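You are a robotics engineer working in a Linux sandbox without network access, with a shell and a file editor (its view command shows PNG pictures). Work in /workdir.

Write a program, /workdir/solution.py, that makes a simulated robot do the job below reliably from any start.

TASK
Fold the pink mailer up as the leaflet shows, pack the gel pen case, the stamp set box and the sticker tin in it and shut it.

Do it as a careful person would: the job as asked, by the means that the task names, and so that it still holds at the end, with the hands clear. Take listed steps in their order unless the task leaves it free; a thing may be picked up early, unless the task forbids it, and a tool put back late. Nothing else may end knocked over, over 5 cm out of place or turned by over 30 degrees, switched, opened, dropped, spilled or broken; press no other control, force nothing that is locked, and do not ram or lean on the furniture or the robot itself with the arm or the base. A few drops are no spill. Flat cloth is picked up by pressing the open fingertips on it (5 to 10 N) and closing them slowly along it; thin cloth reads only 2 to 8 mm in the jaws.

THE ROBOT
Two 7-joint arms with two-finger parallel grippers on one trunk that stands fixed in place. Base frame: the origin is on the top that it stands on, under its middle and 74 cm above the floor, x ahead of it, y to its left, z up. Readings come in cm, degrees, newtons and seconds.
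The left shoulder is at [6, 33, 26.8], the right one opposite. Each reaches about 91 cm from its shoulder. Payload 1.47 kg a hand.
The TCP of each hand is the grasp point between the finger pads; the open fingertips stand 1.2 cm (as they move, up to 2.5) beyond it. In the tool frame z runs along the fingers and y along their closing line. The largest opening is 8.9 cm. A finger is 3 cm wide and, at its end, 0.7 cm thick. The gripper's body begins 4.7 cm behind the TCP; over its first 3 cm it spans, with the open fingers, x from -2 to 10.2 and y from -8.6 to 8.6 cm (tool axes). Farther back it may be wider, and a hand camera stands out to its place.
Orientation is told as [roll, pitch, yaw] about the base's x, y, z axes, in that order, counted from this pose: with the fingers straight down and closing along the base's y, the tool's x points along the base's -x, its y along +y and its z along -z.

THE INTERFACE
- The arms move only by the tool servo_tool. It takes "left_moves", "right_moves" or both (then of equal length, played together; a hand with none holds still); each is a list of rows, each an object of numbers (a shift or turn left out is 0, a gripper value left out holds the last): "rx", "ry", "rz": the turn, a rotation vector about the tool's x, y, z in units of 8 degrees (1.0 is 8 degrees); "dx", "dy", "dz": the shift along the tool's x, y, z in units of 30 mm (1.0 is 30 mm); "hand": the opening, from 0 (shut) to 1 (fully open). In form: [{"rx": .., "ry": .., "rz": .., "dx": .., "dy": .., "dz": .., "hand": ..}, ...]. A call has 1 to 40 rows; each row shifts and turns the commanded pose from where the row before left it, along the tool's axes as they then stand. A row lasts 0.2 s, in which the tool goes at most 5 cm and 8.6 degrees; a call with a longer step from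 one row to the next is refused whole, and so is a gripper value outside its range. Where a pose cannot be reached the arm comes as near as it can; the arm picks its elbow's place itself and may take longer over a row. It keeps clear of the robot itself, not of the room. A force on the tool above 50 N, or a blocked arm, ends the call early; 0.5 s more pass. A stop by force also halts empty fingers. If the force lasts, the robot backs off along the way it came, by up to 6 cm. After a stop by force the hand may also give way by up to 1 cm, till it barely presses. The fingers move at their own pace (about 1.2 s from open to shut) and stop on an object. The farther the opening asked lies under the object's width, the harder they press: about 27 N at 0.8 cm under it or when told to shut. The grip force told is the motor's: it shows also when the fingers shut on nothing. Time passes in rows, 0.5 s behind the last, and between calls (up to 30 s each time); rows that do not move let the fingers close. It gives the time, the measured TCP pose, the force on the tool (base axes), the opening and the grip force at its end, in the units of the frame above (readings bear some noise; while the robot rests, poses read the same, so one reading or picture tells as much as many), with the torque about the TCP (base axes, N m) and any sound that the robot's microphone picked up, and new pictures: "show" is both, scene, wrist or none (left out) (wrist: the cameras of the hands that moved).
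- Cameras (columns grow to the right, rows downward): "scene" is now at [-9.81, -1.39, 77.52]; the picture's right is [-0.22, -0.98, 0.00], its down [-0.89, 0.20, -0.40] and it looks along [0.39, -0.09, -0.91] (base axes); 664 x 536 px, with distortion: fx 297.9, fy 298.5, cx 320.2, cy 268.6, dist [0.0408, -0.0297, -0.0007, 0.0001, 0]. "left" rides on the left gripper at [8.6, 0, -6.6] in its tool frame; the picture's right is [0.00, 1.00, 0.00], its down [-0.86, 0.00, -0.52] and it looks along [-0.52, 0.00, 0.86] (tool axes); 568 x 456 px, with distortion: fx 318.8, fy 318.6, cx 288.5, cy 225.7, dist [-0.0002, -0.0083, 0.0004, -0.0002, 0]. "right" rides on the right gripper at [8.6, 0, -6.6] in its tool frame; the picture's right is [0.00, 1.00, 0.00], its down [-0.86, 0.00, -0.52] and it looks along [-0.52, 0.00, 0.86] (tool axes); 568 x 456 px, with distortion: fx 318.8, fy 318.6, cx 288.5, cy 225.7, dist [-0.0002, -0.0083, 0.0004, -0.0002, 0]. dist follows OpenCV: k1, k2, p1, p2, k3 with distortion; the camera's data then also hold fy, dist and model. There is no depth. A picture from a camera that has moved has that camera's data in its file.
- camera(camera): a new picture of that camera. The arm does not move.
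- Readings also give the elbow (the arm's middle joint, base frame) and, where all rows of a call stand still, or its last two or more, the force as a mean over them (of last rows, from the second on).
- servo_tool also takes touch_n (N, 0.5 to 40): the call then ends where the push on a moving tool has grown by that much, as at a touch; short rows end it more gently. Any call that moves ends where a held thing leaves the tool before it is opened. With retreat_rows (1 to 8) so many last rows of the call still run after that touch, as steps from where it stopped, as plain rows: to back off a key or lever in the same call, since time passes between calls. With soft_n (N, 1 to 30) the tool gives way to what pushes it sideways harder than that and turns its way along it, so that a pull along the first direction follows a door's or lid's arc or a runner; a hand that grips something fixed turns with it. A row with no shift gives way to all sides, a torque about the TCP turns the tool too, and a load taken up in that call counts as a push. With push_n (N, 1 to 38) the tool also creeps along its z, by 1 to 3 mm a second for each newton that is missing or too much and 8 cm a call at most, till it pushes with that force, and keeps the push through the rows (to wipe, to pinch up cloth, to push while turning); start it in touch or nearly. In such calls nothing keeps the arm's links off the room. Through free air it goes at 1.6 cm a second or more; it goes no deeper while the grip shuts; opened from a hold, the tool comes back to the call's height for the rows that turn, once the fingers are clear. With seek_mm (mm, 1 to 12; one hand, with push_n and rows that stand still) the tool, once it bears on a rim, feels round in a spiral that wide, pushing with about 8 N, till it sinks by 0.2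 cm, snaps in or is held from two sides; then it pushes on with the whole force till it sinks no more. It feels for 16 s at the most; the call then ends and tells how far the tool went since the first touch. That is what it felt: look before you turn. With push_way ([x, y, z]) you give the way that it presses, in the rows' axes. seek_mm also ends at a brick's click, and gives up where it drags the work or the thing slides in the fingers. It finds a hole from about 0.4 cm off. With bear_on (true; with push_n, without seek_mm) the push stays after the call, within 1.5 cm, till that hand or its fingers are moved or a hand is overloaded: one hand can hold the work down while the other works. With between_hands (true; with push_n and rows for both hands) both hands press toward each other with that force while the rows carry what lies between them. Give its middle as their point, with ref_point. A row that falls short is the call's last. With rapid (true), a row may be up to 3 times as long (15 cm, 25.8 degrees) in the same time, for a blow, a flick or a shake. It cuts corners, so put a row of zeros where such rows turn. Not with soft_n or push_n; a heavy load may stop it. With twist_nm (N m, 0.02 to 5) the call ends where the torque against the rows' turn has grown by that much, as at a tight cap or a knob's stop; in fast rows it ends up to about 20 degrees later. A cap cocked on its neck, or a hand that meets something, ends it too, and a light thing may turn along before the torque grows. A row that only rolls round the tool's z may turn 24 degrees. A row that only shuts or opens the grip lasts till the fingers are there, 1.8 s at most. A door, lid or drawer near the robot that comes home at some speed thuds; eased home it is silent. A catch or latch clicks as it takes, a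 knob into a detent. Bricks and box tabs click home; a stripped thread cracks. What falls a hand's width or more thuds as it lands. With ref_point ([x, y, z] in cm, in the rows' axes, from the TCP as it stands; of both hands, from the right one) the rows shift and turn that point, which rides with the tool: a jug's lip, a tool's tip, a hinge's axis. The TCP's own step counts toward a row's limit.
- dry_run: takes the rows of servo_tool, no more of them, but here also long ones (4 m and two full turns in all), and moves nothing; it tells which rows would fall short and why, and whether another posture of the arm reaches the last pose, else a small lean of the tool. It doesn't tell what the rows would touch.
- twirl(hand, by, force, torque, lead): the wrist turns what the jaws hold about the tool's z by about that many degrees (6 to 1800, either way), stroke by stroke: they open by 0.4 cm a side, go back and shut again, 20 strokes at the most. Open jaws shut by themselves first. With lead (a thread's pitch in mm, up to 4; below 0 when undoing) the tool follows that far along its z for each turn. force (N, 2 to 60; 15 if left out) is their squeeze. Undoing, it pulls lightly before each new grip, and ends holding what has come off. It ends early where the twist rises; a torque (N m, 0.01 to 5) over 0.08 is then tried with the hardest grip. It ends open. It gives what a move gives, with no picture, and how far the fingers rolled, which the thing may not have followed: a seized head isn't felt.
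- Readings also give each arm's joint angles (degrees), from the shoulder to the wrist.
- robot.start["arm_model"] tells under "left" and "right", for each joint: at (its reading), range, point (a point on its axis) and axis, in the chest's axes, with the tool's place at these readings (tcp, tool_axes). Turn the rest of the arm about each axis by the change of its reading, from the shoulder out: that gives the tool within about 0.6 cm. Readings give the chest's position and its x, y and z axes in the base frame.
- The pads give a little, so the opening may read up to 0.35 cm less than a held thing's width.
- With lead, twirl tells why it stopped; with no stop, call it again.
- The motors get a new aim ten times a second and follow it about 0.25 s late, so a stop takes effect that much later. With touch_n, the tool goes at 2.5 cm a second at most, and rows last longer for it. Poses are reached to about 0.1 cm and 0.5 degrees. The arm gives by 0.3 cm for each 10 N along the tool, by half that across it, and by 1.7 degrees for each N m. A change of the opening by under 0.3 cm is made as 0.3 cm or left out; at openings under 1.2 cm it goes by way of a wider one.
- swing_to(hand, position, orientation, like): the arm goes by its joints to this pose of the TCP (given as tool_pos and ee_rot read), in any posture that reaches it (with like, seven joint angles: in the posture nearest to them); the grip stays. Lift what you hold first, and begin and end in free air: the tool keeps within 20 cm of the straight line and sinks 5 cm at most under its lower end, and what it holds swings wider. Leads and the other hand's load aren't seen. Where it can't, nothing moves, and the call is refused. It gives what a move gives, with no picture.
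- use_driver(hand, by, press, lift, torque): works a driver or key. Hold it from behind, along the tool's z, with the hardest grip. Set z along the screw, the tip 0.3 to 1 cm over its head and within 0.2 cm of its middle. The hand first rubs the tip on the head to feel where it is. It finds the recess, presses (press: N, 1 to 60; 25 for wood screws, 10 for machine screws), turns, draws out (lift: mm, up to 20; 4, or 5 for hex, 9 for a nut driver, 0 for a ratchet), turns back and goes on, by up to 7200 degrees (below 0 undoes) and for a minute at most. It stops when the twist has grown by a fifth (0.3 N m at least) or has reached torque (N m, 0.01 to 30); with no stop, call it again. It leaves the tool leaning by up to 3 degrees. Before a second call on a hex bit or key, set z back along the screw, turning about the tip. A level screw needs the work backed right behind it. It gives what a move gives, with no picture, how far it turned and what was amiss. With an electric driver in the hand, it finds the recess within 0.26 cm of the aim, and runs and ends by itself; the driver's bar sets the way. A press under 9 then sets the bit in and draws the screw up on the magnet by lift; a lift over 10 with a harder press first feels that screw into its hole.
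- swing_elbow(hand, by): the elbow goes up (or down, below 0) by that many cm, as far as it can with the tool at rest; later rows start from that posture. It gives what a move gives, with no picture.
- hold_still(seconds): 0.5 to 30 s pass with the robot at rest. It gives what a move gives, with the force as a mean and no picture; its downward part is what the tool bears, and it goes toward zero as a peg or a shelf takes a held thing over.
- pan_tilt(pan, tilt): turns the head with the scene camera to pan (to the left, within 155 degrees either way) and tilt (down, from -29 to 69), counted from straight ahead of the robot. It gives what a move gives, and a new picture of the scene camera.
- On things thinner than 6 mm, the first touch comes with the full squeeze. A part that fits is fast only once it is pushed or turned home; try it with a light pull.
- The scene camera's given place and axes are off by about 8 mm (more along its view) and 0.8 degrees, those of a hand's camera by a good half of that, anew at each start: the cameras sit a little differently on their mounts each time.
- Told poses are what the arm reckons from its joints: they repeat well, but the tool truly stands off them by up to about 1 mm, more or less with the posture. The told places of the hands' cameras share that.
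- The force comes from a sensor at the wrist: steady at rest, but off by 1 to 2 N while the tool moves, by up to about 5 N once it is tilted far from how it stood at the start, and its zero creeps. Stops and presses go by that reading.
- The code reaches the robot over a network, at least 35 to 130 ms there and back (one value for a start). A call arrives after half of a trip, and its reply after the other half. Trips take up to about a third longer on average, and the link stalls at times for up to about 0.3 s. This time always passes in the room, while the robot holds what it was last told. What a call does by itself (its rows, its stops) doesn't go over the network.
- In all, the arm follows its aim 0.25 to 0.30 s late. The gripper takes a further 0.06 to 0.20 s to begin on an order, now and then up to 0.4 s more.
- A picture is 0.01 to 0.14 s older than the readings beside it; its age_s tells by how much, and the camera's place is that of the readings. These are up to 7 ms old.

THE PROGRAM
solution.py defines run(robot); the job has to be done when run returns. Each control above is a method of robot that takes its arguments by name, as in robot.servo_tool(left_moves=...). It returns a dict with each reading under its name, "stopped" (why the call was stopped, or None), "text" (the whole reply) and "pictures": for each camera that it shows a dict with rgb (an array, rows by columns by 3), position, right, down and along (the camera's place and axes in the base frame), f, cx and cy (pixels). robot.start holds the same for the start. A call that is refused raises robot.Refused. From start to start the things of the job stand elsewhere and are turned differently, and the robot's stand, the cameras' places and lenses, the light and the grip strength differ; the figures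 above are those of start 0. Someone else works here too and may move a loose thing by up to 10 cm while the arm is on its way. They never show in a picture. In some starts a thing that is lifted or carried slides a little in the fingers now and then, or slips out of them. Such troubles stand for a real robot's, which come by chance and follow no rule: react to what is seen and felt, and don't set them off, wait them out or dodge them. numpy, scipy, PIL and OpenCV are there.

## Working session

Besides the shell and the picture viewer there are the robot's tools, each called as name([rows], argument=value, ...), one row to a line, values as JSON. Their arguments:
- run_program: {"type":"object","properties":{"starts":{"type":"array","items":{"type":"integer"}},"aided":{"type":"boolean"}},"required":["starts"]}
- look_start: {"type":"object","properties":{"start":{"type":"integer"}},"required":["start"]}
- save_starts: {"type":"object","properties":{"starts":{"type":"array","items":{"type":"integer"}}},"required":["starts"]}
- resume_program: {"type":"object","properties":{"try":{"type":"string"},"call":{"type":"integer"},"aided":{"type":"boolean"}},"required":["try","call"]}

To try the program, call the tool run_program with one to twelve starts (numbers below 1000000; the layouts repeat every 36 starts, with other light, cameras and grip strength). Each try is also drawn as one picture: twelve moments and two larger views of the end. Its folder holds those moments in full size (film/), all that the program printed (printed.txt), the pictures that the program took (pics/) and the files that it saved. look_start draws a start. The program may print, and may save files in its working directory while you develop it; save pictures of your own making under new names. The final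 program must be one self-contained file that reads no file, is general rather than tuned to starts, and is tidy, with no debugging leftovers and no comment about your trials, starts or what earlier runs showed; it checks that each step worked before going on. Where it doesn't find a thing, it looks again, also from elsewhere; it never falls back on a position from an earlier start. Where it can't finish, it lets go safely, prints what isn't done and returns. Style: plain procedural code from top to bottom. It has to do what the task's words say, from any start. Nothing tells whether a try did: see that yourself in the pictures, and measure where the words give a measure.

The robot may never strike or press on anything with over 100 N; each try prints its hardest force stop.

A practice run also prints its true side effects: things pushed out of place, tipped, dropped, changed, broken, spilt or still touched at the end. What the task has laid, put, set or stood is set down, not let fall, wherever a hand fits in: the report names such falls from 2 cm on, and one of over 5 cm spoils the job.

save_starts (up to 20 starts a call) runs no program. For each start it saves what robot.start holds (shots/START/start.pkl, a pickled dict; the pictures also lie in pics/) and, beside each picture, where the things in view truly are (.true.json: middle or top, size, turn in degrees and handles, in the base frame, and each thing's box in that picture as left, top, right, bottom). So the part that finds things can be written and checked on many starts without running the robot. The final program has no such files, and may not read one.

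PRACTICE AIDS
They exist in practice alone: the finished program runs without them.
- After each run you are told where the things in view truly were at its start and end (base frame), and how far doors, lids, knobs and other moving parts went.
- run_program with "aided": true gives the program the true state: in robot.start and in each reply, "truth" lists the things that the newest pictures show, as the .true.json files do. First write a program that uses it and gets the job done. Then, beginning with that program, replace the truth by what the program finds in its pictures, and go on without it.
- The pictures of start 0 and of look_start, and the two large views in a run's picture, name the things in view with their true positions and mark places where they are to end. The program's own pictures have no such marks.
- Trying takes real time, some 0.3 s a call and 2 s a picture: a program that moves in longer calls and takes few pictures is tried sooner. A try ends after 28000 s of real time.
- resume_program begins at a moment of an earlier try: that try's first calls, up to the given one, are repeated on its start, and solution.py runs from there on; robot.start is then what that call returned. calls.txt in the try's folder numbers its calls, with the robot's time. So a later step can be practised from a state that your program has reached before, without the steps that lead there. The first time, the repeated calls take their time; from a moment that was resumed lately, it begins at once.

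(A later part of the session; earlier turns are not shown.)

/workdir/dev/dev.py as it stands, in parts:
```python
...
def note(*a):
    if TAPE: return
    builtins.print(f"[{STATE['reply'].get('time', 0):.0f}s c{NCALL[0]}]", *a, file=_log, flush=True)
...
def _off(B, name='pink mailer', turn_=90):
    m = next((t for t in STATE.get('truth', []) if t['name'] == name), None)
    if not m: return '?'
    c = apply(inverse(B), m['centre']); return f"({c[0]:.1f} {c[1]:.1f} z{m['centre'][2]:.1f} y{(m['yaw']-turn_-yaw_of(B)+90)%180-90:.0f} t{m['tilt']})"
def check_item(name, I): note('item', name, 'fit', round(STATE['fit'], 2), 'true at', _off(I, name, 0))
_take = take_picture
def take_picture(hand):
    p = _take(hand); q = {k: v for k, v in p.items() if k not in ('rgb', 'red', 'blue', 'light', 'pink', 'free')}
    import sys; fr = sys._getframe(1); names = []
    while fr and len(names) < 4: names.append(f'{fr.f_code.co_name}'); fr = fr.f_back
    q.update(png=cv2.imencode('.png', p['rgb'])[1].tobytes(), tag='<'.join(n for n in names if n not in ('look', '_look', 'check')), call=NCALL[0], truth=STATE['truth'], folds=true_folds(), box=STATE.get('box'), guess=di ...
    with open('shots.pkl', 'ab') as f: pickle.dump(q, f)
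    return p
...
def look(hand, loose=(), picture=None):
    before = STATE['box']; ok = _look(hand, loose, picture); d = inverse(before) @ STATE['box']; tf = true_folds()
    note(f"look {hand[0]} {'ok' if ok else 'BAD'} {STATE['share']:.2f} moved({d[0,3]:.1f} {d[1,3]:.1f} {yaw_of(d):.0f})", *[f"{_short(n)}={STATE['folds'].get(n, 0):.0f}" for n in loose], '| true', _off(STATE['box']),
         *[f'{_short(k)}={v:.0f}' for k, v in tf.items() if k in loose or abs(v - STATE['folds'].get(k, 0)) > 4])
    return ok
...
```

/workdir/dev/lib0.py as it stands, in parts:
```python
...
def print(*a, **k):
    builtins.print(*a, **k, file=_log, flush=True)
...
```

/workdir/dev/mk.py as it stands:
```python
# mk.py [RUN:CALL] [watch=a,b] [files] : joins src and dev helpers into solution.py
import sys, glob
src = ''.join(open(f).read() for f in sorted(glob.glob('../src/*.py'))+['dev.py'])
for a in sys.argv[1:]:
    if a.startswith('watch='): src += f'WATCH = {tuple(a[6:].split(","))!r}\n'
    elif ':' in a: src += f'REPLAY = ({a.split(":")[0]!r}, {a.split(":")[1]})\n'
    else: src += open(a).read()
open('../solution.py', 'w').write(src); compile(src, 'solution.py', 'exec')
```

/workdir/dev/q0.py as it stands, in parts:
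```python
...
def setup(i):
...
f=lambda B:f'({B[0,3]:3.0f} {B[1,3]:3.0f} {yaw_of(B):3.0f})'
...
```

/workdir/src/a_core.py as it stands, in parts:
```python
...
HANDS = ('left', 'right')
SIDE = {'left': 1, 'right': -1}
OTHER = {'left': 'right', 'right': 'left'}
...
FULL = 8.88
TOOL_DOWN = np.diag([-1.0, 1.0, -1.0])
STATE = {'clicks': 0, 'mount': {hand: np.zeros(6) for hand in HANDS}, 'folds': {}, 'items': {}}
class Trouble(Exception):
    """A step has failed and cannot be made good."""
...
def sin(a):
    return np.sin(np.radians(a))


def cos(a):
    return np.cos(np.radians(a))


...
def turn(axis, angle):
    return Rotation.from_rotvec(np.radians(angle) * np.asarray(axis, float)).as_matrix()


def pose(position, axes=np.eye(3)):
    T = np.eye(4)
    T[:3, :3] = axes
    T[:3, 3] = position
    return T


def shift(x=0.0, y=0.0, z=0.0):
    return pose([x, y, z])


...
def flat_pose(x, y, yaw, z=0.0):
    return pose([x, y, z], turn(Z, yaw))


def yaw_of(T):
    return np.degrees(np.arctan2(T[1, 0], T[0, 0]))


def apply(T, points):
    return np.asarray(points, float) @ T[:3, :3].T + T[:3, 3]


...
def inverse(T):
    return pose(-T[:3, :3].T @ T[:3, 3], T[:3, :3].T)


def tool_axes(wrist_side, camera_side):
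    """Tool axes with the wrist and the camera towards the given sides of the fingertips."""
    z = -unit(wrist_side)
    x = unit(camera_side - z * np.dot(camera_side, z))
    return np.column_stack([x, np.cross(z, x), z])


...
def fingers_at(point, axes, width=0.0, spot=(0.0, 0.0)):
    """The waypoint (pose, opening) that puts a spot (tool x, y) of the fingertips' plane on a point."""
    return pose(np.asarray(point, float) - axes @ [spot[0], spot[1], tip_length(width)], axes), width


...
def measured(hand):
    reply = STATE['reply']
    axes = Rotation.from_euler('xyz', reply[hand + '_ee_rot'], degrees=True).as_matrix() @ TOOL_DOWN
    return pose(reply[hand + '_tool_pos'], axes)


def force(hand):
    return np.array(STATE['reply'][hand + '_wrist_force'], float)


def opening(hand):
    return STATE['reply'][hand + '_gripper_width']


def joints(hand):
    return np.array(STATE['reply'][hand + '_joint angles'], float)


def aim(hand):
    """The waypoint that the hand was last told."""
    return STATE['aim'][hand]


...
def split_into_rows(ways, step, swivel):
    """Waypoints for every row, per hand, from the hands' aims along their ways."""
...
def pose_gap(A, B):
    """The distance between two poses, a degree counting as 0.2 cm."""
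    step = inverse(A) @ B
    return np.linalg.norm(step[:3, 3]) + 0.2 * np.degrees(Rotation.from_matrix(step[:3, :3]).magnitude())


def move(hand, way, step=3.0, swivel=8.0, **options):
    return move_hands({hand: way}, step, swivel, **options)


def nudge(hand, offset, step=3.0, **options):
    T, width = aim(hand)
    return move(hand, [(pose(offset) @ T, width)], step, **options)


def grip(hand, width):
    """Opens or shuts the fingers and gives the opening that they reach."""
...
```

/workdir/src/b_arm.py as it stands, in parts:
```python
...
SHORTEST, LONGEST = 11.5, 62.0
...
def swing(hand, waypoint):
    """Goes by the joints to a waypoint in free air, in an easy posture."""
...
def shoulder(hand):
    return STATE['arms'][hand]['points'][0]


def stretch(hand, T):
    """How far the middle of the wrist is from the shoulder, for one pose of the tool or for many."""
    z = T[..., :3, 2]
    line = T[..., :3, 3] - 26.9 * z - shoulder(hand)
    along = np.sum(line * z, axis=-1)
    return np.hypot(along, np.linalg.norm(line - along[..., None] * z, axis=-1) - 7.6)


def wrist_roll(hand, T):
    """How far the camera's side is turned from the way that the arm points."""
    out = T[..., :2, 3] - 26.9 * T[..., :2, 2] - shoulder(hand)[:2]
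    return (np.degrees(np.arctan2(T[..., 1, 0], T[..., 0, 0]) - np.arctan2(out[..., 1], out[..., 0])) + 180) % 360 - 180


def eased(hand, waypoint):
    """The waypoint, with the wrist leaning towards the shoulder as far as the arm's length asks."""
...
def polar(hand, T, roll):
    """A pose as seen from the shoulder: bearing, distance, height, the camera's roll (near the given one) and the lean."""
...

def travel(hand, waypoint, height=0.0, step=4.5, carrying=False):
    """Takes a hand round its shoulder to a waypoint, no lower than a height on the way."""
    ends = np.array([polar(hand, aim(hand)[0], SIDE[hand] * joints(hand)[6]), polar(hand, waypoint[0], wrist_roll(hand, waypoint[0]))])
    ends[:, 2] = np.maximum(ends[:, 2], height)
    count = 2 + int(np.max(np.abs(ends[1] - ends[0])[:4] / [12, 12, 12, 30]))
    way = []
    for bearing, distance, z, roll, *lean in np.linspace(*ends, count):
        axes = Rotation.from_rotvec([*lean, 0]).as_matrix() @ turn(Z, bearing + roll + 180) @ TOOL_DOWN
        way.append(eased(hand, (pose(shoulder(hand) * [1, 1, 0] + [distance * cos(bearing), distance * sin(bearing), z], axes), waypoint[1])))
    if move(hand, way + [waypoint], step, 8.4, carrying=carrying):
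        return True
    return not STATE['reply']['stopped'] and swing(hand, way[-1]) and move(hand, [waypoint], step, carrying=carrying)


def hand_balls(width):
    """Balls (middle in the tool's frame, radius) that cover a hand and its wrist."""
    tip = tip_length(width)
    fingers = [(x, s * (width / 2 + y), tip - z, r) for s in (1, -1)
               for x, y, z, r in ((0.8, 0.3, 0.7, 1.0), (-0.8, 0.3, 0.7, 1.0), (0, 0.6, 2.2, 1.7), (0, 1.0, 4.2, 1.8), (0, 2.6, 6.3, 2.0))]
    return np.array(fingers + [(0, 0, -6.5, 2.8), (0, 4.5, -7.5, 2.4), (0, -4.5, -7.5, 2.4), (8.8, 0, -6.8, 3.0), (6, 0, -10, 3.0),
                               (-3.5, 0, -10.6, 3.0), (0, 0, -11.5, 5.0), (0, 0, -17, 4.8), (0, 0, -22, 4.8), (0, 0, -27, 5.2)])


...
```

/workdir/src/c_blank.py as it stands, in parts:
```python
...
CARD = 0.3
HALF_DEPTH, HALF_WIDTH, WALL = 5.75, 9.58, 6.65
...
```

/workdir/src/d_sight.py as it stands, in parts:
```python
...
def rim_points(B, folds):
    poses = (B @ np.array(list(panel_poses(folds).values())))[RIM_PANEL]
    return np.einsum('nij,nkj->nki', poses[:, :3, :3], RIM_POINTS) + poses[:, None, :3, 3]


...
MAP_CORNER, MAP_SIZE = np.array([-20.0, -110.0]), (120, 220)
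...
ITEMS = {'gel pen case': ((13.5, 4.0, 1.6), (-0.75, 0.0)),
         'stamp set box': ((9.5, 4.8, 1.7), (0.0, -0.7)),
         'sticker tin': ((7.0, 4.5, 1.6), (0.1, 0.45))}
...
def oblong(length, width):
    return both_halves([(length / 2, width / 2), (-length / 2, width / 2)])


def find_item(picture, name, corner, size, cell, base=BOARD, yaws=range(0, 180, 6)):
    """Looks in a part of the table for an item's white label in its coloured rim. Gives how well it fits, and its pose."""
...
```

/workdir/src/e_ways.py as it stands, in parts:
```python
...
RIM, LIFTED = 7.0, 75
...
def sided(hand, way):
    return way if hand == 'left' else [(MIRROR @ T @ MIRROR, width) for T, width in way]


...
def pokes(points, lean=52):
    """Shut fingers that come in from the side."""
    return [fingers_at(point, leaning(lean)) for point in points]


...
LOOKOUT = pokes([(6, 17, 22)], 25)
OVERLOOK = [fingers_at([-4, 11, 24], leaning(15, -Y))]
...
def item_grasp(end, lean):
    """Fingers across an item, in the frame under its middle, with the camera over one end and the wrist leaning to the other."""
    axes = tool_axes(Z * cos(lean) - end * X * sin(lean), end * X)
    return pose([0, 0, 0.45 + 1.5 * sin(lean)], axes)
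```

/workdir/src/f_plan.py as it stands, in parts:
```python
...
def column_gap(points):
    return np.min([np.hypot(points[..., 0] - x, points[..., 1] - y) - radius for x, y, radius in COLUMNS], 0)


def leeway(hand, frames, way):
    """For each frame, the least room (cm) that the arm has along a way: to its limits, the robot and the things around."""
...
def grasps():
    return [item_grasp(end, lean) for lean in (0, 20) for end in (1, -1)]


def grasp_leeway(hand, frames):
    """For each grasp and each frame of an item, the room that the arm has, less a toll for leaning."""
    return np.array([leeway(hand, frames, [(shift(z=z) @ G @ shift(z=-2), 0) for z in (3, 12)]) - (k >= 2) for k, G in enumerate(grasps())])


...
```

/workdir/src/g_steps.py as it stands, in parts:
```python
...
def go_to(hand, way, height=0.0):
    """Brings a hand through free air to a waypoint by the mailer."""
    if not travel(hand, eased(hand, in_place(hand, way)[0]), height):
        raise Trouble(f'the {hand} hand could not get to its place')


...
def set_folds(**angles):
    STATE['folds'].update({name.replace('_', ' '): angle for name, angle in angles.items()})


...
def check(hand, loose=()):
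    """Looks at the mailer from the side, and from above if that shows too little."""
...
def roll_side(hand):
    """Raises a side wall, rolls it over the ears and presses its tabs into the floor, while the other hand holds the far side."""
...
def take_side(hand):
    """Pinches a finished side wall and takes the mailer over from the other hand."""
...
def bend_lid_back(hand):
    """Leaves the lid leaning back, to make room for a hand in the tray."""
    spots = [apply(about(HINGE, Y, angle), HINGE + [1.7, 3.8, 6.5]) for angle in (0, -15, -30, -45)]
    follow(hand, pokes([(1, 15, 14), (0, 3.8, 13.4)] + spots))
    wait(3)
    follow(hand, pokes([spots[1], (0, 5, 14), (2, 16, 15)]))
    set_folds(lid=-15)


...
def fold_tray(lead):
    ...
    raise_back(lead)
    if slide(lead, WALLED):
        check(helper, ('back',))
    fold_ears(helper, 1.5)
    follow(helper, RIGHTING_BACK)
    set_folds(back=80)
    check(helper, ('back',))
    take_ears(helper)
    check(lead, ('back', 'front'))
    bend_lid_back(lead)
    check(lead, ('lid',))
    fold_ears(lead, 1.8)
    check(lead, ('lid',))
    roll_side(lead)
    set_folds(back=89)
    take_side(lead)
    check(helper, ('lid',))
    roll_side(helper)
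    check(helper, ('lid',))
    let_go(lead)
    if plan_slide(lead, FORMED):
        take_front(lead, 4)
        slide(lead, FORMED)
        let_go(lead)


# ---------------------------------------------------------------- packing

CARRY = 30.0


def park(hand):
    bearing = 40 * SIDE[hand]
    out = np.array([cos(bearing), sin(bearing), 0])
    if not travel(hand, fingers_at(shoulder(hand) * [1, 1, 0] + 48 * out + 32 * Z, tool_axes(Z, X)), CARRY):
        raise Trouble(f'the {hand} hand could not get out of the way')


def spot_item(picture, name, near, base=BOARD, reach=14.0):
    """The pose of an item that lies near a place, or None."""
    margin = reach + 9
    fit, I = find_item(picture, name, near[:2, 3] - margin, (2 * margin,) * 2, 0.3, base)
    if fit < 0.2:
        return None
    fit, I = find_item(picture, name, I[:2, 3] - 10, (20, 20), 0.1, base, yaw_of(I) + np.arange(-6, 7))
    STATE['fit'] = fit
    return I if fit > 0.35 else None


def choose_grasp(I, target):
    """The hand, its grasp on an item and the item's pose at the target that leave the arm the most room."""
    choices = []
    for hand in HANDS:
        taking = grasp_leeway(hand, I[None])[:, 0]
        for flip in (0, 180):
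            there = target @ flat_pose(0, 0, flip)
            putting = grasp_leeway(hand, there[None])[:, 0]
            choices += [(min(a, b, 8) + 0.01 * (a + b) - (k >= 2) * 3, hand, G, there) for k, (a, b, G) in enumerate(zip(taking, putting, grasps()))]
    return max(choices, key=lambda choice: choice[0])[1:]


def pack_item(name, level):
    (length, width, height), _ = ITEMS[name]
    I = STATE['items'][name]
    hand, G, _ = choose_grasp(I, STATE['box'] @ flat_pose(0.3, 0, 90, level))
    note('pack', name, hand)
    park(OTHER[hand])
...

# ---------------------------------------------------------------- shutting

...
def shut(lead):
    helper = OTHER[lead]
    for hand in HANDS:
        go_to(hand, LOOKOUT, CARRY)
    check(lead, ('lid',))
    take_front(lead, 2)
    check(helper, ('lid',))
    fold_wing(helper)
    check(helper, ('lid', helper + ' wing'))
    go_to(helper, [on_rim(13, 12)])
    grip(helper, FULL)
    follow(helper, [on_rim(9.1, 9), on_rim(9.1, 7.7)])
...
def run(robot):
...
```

View /workdir/v/a.png

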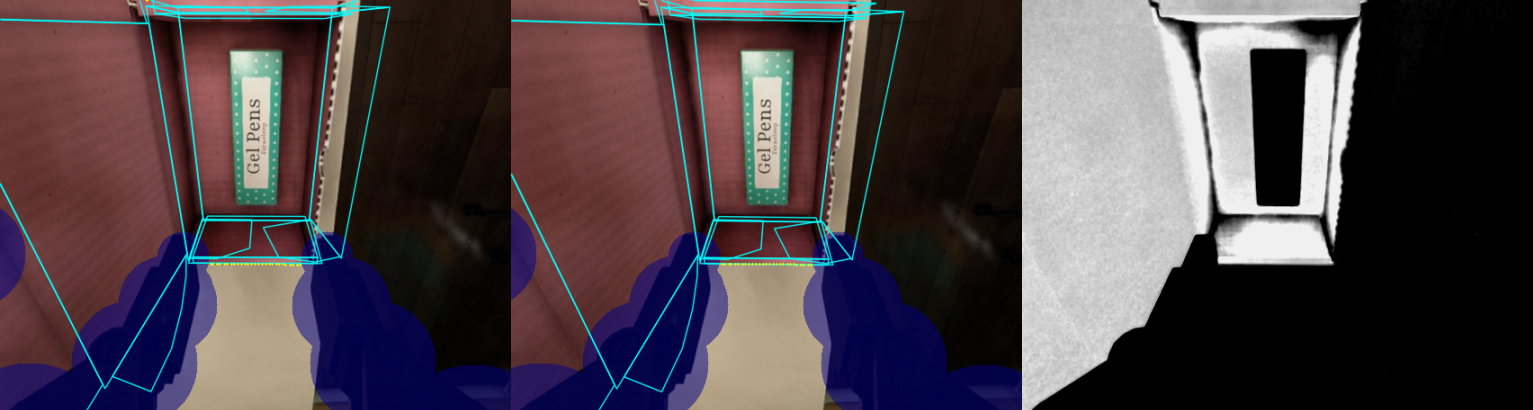

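```bash
cd /workdir/dev; python3 - <<'E'
p='../src/g_steps.py'; s=open(p).read()
s=s.replace("check(lead, ('back', 'front'))","check(lead, ('back',))")
s=s.replace("for angle in (0, -15, -30, -45)]","for angle in (0, -20, -40, -62)]").replace("    set_folds(lid=-15)","    set_folds(lid=-24)")
s=s.replace("pokes([spots[1], (0, 5, 14), (2, 16, 15)])","pokes([spots[1], (0, 5, 14.5), (2, 16, 15)])")
s=s.replace("""    roll_side(helper)
    check(helper, ('lid',))""","""    roll_side(helper)
    set_folds(front=89, back=89)
    check(helper, ('lid',))""").replace("    set_folds(back=89)\n    take_side(lead)","    set_folds(back=88)\n    take_side(lead)")
a=s.index("# ---------------------------------------------------------------- packing"); b=s.index("# ---------------------------------------------------------------- shutting")
s=s[:a]+'''# ---------------------------------------------------------------- packing

OVER_RIM, OVER_LID = 10.0, 29.0


def lid_gap(way):
    """How far a hand keeps from the lid on a way."""
    points = rim_points(STATE['box'], STATE['folds'])[:, 0]
    points = points[points[:, 2] > RIM + 1]
    gaps = []
    for T, width in way:
        balls = hand_balls(width)
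        gaps.append(np.min(np.linalg.norm(apply(T, balls[:, :3])[:, None] - points, axis=-1) - balls[:, 3:]))
    return min(gaps)


def cross(hand, waypoint, carrying=False):
    """Takes a hand to a waypoint, by the side of the mailer or else over its lid."""
    here, B = aim(hand), STATE['box']
    ends = apply(inverse(B), [here[0][:3, 3], waypoint[0][:3, 3]])
    inner = np.argmin(np.linalg.norm(ends[:, :2], axis=1))
    T, width = (here, waypoint)[inner]
    aside = [eased(hand, (B @ shift(1, 20 * np.sign(ends[1 - inner, 1])) @ inverse(B) @ T, width))]
    for stops in ([], aside):
        ways = [round_shoulder(hand, a, b) for a, b in zip([here] + stops, stops + [waypoint])]
        way = sum(ways, [])
        rows = split_into_rows({hand: way}, 3.0, 15.0)[hand]
        if lid_gap(rows) > min(2.0, lid_gap([here, waypoint]) - 0.5) and stretch(hand, np.array([T for T, _ in rows])).min() > SHORTEST:
            note('  cross low', len(stops))
            return move(hand, way, 3.5, 8.4, carrying=carrying)
    note('  cross high')
    return travel(hand, waypoint, OVER_LID, 3.5, carrying)


def park(hand):
    """Puts a hand out to its side, where it leaves the table to the other one."""
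    waypoint = sided(hand, [fingers_at([38, 66, 32], tool_axes(Z, X))])[0]
    if pose_gap(aim(hand)[0], waypoint[0]) > 1 and not travel(hand, waypoint, OVER_LID):
        raise Trouble(f'the {hand} hand could not get out of the way')


def spot_item(picture, name, reach=14.0):
    """Updates an item's pose from a picture, if it shows near its last place. Gives how far off it was, or None."""
    last = STATE['items'][name]
    margin, base = reach + 9, last[2, 3]
    fit, I = find_item(picture, name, last[:2, 3] - margin, (2 * margin,) * 2, 0.3, base)
    if fit > 0.2:
        fit, I = find_item(picture, name, I[:2, 3] - 10, (20, 20), 0.1, base, yaw_of(I) + np.arange(-6, 7))
    STATE['fit'] = fit
    if fit < 0.35:
        note('  item not seen', round(fit, 2))
        return None
    STATE['items'][name] = I = I @ flat_pose(0, 0, 180 * (last[:3, 0] @ I[:3, 0] < 0))
    check_item(name, I, pose_gap(last, I))
    return pose_gap(last, I)


def choose_grasp(I, target):
    """The hand and its grasp on an item that leave the arm the most room, there and at the target."""
    choices = []
    for hand in HANDS:
        taking = grasp_leeway(hand, I[None])[:, 0]
        putting = grasp_leeway(hand, np.array([target, target @ flat_pose(0, 0, 180)])).max(1)
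        choices += [(min(a, b, 8) + 0.01 * (a + b) - (k >= 2) * 3, hand, G) for k, (a, b, G) in enumerate(zip(taking, putting, grasps()))]
    return max(choices, key=lambda choice: choice[0])[1:]


def pick(hand, name, G):
    """Looks at an item on the way down to it, grips it and lifts it. Gives the hand's pose in its frame, or None."""
    width = ITEMS[name][0][1]
    wide = width + (1.0 if inside(name) else 2.2)

    def over(height, gap=wide):
        T = STATE['items'][name] @ G
        return eased(hand, fingers_at(T[:3, 3] + height * Z, T[:3, :3], gap))

    if not cross(hand, over(13)):
        return None
    off = spot_item(take_picture(hand), name)
    if off is None:
        seek_item(hand, name)
    if off is None or off > 4 or not move(hand, [over(4)]):
        return None
    off = spot_item(take_picture(hand), name)
    if off is not None and off < 3 and move(hand, [over(3)] * (off > 0.7) + [over(2)]):
        zero = force(hand)[2]
        if move(hand, [over(0)], 1.0) and force(hand)[2] - zero < 4 + 6 * inside(name):
            move(hand, [over(0, width)], 0.5)
            note('  grip', grip(hand, 0))
            if abs(opening(hand) - width) < 0.45:
                held = inverse(STATE['items'][name]) @ aim(hand)[0]
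                if nudge(hand, (OVER_RIM - STATE['items'][name][2, 3]) * Z, 2.0, carrying=True):
                    return held
    note('  pick failed', force(hand).round())
    grip(hand, wide)
    nudge(hand, 10 * Z)
    return None


def seek_item(hand, name):
    """Looks for an item from higher up, round its last place and then over the whole table."""
    last = STATE['items'][name]
    for x, y in (last[:2, 3], (34, 25 * SIDE[hand]), (40, 0), (25, 55 * SIDE[hand])):
        if travel(hand, eased(hand, fingers_at([x + 5, y, 36], tool_axes(Z, X))), OVER_LID):
            fit, I = find_item(take_picture(hand), name, MAP_CORNER, MAP_SIZE, 0.4, 0.0)
            if fit > 0.25:
                STATE['items'][name] = I
                return
    raise Trouble(f'the {name} is not to be seen')


def inside(name):
    x, y, _ = apply(inverse(STATE['box']), STATE['items'][name][:3, 3])
    return abs(x) < HALF_DEPTH - 1.5 and abs(y) < HALF_WIDTH - 3


def packed(name):
    """Whether an item lies in the tray, clear of where the lid's wings and its tuck flap will go."""
    x, y, _ = np.abs(apply(inverse(STATE['box']) @ STATE['items'][name], [(*p, 0) for p in oblong(*ITEMS[name][0][:2])])).T
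    return x.max() < 4.4 and y.max() < 7.3


def put(hand, name, held, level):
    """Carries an item to the middle of the tray, sets it down and looks at the two."""
    places = [STATE['box'] @ flat_pose(0.2, 0, yaw, level) for yaw in (90, -90)]
    there = max(places, key=lambda F: leeway(hand, F[None], [(held, 0)])[0])

    def over(height):
        return eased(hand, (shift(z=height) @ there @ held, 0.0))

    down = cross(hand, over(OVER_RIM - level), carrying=True) and move(hand, [over(2.5)], 2.0, carrying=True, touch_n=12)
    down = down and move(hand, [over(0.25)], 1.0, carrying=True)
    note('  put', down, opening(hand), force(hand).round())
    STATE['items'][name] = flat_pose(*(measured(hand) @ inverse(held))[:2, 3], yaw_of(there), level * down)
    grip(hand, ITEMS[name][0][1] + 0.8)
    nudge(hand, (12 - measured(hand)[2, 3]) * Z)
    move(hand, [eased(hand, (shift(z=19) @ there @ held @ shift(3), aim(hand)[1]))])
    picture = take_picture(hand)
    look(hand, ('lid',), picture)
    if spot_item(picture, name) is None:
        seek_item(hand, name)
    note('  in box', np.round([*(inverse(STATE['box']) @ STATE['items'][name])[:2, 3], yaw_of(inverse(STATE['box']) @ STATE['items'][name]) % 180], 1))


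def pack_item(name, level):
    for _ in range(6):
        hand, G = choose_grasp(STATE['items'][name], STATE['box'] @ flat_pose(0, 0, 90, level))
        note('  with', hand)
        park(OTHER[hand])
        held = pick(hand, name, G)
        if held is not None:
            put(hand, name, held, level)
        if packed(name):
            return
    raise Trouble(f'the {name} could not be packed')


def pack():
    level = CARD
    for name in ITEMS:
        pack_item(name, level)
        level += ITEMS[name][0][2]


'''+s[b:]
s=s.replace("go_to(hand, LOOKOUT, CARRY)","go_to(hand, LOOKOUT, 24)")
open(p,'w').write(s)

p='../src/b_arm.py'; s=open(p).read()
a=s.index("def travel"); b=s.index("def hand_balls")
s=s[:a]+'''def round_shoulder(hand, start, end, height=0.0):
    """A way between two waypoints that goes round the shoulder, no lower than a height."""
    roll = wrist_roll(hand, start[0])
    if abs(roll) > 120 and pose_gap(start[0], measured(hand)) < 3:
        roll = SIDE[hand] * joints(hand)[6]
    ends = np.array([polar(hand, start[0], roll), polar(hand, end[0], wrist_roll(hand, end[0]))])
    ends[:, 2] = np.maximum(ends[:, 2], height)
    count = 2 + int(np.max(np.abs(ends[1] - ends[0])[:4] / [12, 12, 12, 30]))
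    way = []
    for bearing, distance, z, roll, *lean in np.linspace(*ends, count):
        axes = Rotation.from_rotvec([*lean, 0]).as_matrix() @ turn(Z, bearing + roll + 180) @ TOOL_DOWN
        way.append(eased(hand, (pose(shoulder(hand) * [1, 1, 0] + [distance * cos(bearing), distance * sin(bearing), z], axes), end[1])))
    return way + [end] * (pose_gap(way[-1][0], end[0]) > 0.1)


def travel(hand, waypoint, height=0.0, step=4.5, carrying=False):
    """Takes a hand through free air to a waypoint, no lower than a height on the way."""
    way = round_shoulder(hand, aim(hand), waypoint, height)
    if move(hand, way[pose_gap(way[0][0], aim(hand)[0]) < 0.1:], step, 8.4, carrying=carrying):
        return True
    above = max(way[-2:], key=lambda w: w[0][2, 3]) if height else waypoint
    return not STATE['reply']['stopped'] and swing(hand, above) and move(hand, [waypoint], step, carrying=carrying)


'''+s[b:]
s=s.replace("way[pose_gap(way[0][0], aim(hand)[0]) < 0.1:]","way")
open(p,'w').write(s)
p='../src/e_ways.py'; s=open(p).read()
s=s.replace("return pose([0, 0, 0.45 + 1.5 * sin(lean)], axes)","return pose([0, 0, 0.4 + 1.5 * sin(lean)], axes)")
open(p,'w').write(s)
p='dev.py'; s=open(p).read()
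s=s.replace("def check_item(name, I): note('item', name, 'fit', round(STATE['fit'], 2), 'true at', _off(I, name, 0))","def check_item(name, I, off): note('  item fit', round(STATE['fit'], 2), 'off', round(off, 1), 'true at', _off(I, name, 0))")
open(p,'w').write(s)
E
python3 mk.py
```

```text
(no output)
```

run_program(starts=[37,2], aided=true)

```text
start 37: the program crashed; ended at 11 s after 5 calls; force stops 0; side effects: none; picture: runs/054_start37/film.png
truly, at the start (base frame, cm): pink mailer middle [34.3, -18.9, 0.2], turned 84.0 degrees; gel pen case middle [21.3, 22.8, 1.4], turned 74.0 degrees; pink mailer inside top [33.9, -18.8, 0.3], turned 84.0 degrees; stamp set box middle [29.5, 20.4, 1.5], turned 74.0 degrees; sticker tin middle [37.6, 18.1, 1.4], turned 74.0 degrees; order board middle [29.5, 20.4, 0.3], turned 74.0 degrees; pink mailer right inner wall middle [36.6, 1.2, 0.2], turned to 0.0 degrees (shut 90.0, open 0.0); pink mailer right outer wall middle [35.8, -6.0, 0.2], turned to -0.0 degrees (shut 90.0, open 0.0); pink mailer right front ear middle [44.5, -8.2, 0.2], turned to -0.0 degrees (shut 90.0, open 0.0); pink mailer right wall top middle [36.2, -2.4, 0.2], turned to 0.0 degrees (shut 90.0, open 0.0); pink mailer front wall middle [43.3, -19.9, 0.2], turned to 0.0 degrees (shut 90.0, open 0.0); pink mailer right back ear middle [26.7, -6.2, 0.2], turned to 0.0 degrees (shut 90.0, open 0.0); pink mailer back wall middle [25.2, -17.9, 0.2], turned to -0.0 degrees (shut 90.0, open 0.0); pink mailer right lid wing middle [17.6, -6.0, 0.2], turned to 0.0 degrees (shut 90.0, open 0.0); pink mailer left front ear middle [41.9, -31.6, 0.2], turned to -0.0 degrees (shut 90.0, open 0.0); pink mailer left outer wall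 middle [32.8, -31.8, 0.2], turned to -0.0 degrees (shut 90.0, open 0.0)
truly, at the end (base frame, cm): pink mailer middle [34.3, -18.9, 0.2], turned 84.0 degrees; gel pen case middle [21.3, 22.8, 1.4], turned 74.0 degrees; pink mailer inside top [33.9, -18.8, 0.3], turned 84.0 degrees; stamp set box middle [29.5, 20.4, 1.5], turned 74.0 degrees; sticker tin middle [37.6, 18.1, 1.4], turned 74.0 degrees
truly, parts that move: pink mailer right inner wall turns from 90 (shut) to 0 (open) degrees: 0 at the start, 0 to 0 on the way, 0 at the end; pink mailer right outer wall turns from 90 (shut) to 0 (open) degrees: -0 at the start, -0 to -0 on the way, -0 at the end; pink mailer right front ear turns from 90 (shut) to 0 (open) degrees: -0 at the start, -0 to -0 on the way, -0 at the end; pink mailer right wall top turns from 90 (shut) to 0 (open) degrees: 0 at the start, 0 to 0 on the way, 0 at the end; pink mailer front wall turns from 90 (shut) to 0 (open) degrees: 0 at the start, 0 to 0 on the way, 0 at the end; pink mailer right back ear turns from 90 (shut) to 0 (open) degrees: 0 at the start, 0 to 0 on the way, 0 at the end; pink mailer back wall turns from 90 (shut) to 0 (open) degrees: -0 at the start, -0 to -0 on the way, -0 at the end; pink mailer right lid wing turns from 90 (shut) to 0 (open) degrees: 0 at the start, 0 to 0 on the way, 0 at the end
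Traceback (most recent call last):
  File "solution.py", line 1523, in run
    survey()
    ~~~~~~^^
  File "solution.py", line 1027, in survey
    if len(pictures) < 2 and swing(hand, waypoint) or travel(hand, waypoint):
                                                      ~~~~~~^^^^^^^^^^^^^^^^
  File "solution.py", line 379, in travel
    way = round_shoulder(hand, aim(hand), waypoint, height)
  File "solution.py", line 374, in round_shoulder
    return way + [end] * (pose_gap(way[-1][0], end[0]) > 0.1)
                 ~~~~~~^~~~~~~~~~~~~~~~~~~~~~~~~~~~~~~~~~~~~~
TypeError: can't multiply sequence by non-int of type 'numpy.bool'

start 2: the program crashed; ended at 11 s after 5 calls; force stops 0; side effects: none; picture: runs/054_start2/film.png
truly, at the start (base frame, cm): pink mailer middle [29.5, -10.8, 0.2], turned 125.0 degrees; gel pen case middle [21.9, 25.5, 1.4], turned 91.0 degrees; pink mailer inside top [29.2, -11.0, 0.3], turned 125.0 degrees; stamp set box middle [30.4, 25.7, 1.5], turned 91.0 degrees; sticker tin middle [38.9, 25.8, 1.4], turned 91.0 degrees; pink mailer left front ear middle [43.7, -15.3, 0.2], turned to -0.0 degrees (shut 90.0, open 0.0); pink mailer front wall middle [37.0, -5.6, 0.2], turned to 0.0 degrees (shut 90.0, open 0.0); pink mailer left outer wall middle [37.0, -21.4, 0.2], turned to -0.0 degrees (shut 90.0, open 0.0); pink mailer left wall top middle [39.1, -24.4, 0.2], turned to 0.0 degrees (shut 90.0, open 0.0); pink mailer left inner wall middle [41.2, -27.4, 0.2], turned to 0.0 degrees (shut 90.0, open 0.0); order board middle [30.4, 25.7, 0.3], turned 91.0 degrees; pink mailer right front ear middle [30.1, 4.0, 0.2], turned to -0.0 degrees (shut 90.0, open 0.0); burnisher middle [41.5, 54.0, 1.2],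 turned 94.0 degrees; pink mailer left back ear middle [29.0, -25.6, 0.2], turned to 0.0 degrees (shut 90.0, open 0.0); pink mailer back wall middle [22.1, -16.1, 0.2], turned to -0.0 degrees (shut 90.0, open 0.0); pink mailer right outer wall middle [22.1, -0.2, 0.2], turned to -0.0 degrees (shut 90.0, open 0.0)
truly, at the end (base frame, cm): pink mailer middle [29.5, -10.8, 0.2], turned 125.0 degrees; gel pen case middle [21.9, 25.5, 1.4], turned 91.0 degrees; pink mailer inside top [29.2, -11.0, 0.3], turned 125.0 degrees; stamp set box middle [30.4, 25.7, 1.5], turned 91.0 degrees; sticker tin middle [38.9, 25.8, 1.4], turned 91.0 degrees
truly, parts that move: pink mailer left front ear turns from 90 (shut) to 0 (open) degrees: -0 at the start, -0 to -0 on the way, -0 at the end; pink mailer front wall turns from 90 (shut) to 0 (open) degrees: 0 at the start, 0 to 0 on the way, 0 at the end; pink mailer left outer wall turns from 90 (shut) to 0 (open) degrees: -0 at the start, -0 to -0 on the way, -0 at the end; pink mailer left wall top turns from 90 (shut) to 0 (open) degrees: 0 at the start, 0 to 0 on the way, 0 at the end; pink mailer left inner wall turns from 90 (shut) to 0 (open) degrees: 0 at the start, 0 to 0 on the way, 0 at the end; pink mailer right front ear turns from 90 (shut) to 0 (open) degrees: -0 at the start, -0 to -0 on the way, -0 at the end; pink mailer left back ear turns from 90 (shut) to 0 (open) degrees: 0 at the start, 0 to 0 on the way, 0 at the end; pink mailer back wall turns from 90 (shut) to 0 (open) degrees: -0 at the start, -0 to -0 on the way, -0 at the end
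Traceback (most recent call last):
  File "solution.py", line 1523, in run
    survey()
    ~~~~~~^^
  File "solution.py", line 1027, in survey
    if len(pictures) < 2 and swing(hand, waypoint) or travel(hand, waypoint):
                                                      ~~~~~~^^^^^^^^^^^^^^^^
  File "solution.py", line 379, in travel
    way = round_shoulder(hand, aim(hand), waypoint, height)
  File "solution.py", line 374, in round_shoulder
    return way + [end] * (pose_gap(way[-1][0], end[0]) > 0.1)
                 ~~~~~~^~~~~~~~~~~~~~~~~~~~~~~~~~~~~~~~~~~~~~
TypeError: can't multiply sequence by non-int of type 'numpy.bool'
```

```bash
cd /workdir; for d in runs/054*; do echo $d; cut -c1-170 $d/log.txt; done
```

```text
runs/054_start2
runs/054_start37
```

```bash
cd /workdir/dev; python3 - <<'E'
p='../src/b_arm.py'; s=open(p).read()
s=s.replace("return way + [end] * (pose_gap(way[-1][0], end[0]) > 0.1)","return way + [end] if pose_gap(way[-1][0], end[0]) > 0.1 else way")
open(p,'w').write(s)
p='../src/g_steps.py'; s=open(p).read()
s=s.replace("[over(3)] * (off > 0.7) + [over(2)]","[over(3), over(2)]")
open(p,'w').write(s)
E
cat > mock.py <<'E'
# a kinematic stand-in for the robot: catches Python errors and shows stretches and gaps
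import sys
from q0 import *
import off
G=vars(off)
class Mock:
    class Refused(Exception): pass
    def __init__(s,st):
        s.T={h:measured(h) for h in HANDS}; s.w={h:8.88 for h in HANDS}; s.t=0; s.st=st; s.worst={}
    def out(s):
        r=dict(s.st,stopped=None,text='heard click click',time=s.t)
        for h in HANDS:
            r[h+'_tool_pos']=s.T[h][:3,3].copy(); r[h+'_ee_rot']=Rotation.from_matrix(s.T[h][:3,:3]@TOOL_DOWN).as_euler('xyz',degrees=True)
            r[h+'_gripper_width']=max(s.w[h],s.floor()); j=np.array(s.st[h+'_joint angles']); j[6]=SIDE[h]*wrist_roll(h,s.T[h]); r[h+'_joint angles']=j
        return r
    def floor(s):
        fr=sys._getframe(); 
        while fr:
            n=fr.f_code.co_name
            if n in('pick','put'): return ITEMS[fr.f_locals['name']][0][1]
            if n in('roll_side','take_side'): return 1.0
            fr=fr.f_back
        return .3
    def stage(s):
        fr=sys._getframe(); n=[]
        while fr: n.append(fr.f_code.co_name); fr=fr.f_back
        return '.'.join([x for x in n[::-1] if x not in('<module>','run','fold_tray','move','move_hands','follow','nudge','servo_tool','stage','see','pack','pack_item','travel','go_to')][:2])
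    def see(s):
        W={}
        for h in HANDS:
            b=hand_balls(s.w[h]); W[h]=np.c_[apply(s.T[h],b[:,:3]),b[:,3]]; L=stretch(h,s.T[h])
            for k,v in (('far',LONGEST+1.5-L),('near',L-SHORTEST+.5),('roll',(172-abs(wrist_roll(h,s.T[h])))/5),('col',(column_gap(W[h])-W[h][:,3]).min()-2)):
                if v<0: key=(s.stage(),h[0],k); s.worst[key]=min(s.worst.get(key,0),v)
        a,b=W.values(); v=(np.linalg.norm(a[:,None,:3]-b[None,:,:3],axis=-1)-a[:,3:]-b[:,3]).min()-1
        if v<0: key=(s.stage(),'-','hands'); s.worst[key]=min(s.worst.get(key,0),v)
    def servo_tool(s,left_moves=None,right_moves=None,**k):
        n=len(left_moves or right_moves); assert n<=40
        for i in range(n):
            for h,m in (('left',left_moves),('right',right_moves)):
                if m:
                    r=m[i]; d=np.array([r.get(c,0) for c in('dx','dy','dz')])*3; a=np.array([r.get(c,0) for c in('rx','ry','rz')])*8
                    assert np.linalg.norm(d)<=5 and np.linalg.norm(a)<=8.6
                    s.T[h]=s.T[h]@pose(d,Rotation.from_rotvec(a,degrees=True).as_matrix()); s.w[h]=r.get('hand',s.w[h]/FULL)*FULL
            s.see()
        s.t+=.2*n+.6; return s.out()
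    def hold_still(s,seconds): s.t+=seconds; return s.out()
    def swing_to(s,hand,position,orientation,like):
        s.T[hand]=pose(position,Rotation.from_euler('xyz',orientation,degrees=True).as_matrix()@TOOL_DOWN); s.t+=5; return s.out()
LOG=[]
G.update(note=lambda *a:LOG.append(a),check_item=lambda *a:0,take_picture=lambda h:None,look=lambda *a,**k:True,spot_item=lambda *a:0.0,press_down=lambda h,f:nudge(h,-.5*Z))
def fake_survey():
    for h in HANDS: swing(h,sided(h,[fingers_at([42,36,45],tool_axes(Z*cos(25)-X*sin(25),X))])[0]); STATE['aim'][h]=aim(h)[0],0.0
def fake_calibrate(lead):
    for h in (lead,OTHER[lead]):
        for way in (LOOKOUT,OVERLOOK,LOOKOUT): go_to(h,way)
def fake_begin(robot): STATE['robot']=robot; STATE['aim']={h:(measured(h),8.88) for h in HANDS}
G.update(survey=fake_survey,calibrate=fake_calibrate,begin=fake_begin)
for i in map(int,sys.argv[1:]):
    STATE['box']=setup(i); STATE['folds']={}; LOG.clear(); m=Mock(STATE['reply']); b0=f(STATE['box'])
    run(m)
    print(i,b0,'->',f(STATE['box']),f'{m.t:.0f}s',''.join(a[1][0] for a in LOG if a[0]=='  with'),''.join(str(a[1]) if len(a)>1 else 'H' for a in LOG if 'cross' in a[0]),'; '.join(f'{" ".join(k)} {v:.0f}' for k,v in m.worst.items()),[a for a in LOG if a[0]=='TROUBLE'],flush=True)
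E
python3 mock.py 1 2 2>&1 | tail; python3 mk.py
```

```text
1 ( 34 -19  -6) -> ( 40 -19  -0) 370s rrr 000000  []
2 ( 30 -11  35) -> ( 38 -11  -7) 377s rrl 110000 raise_back l col -1 []
```

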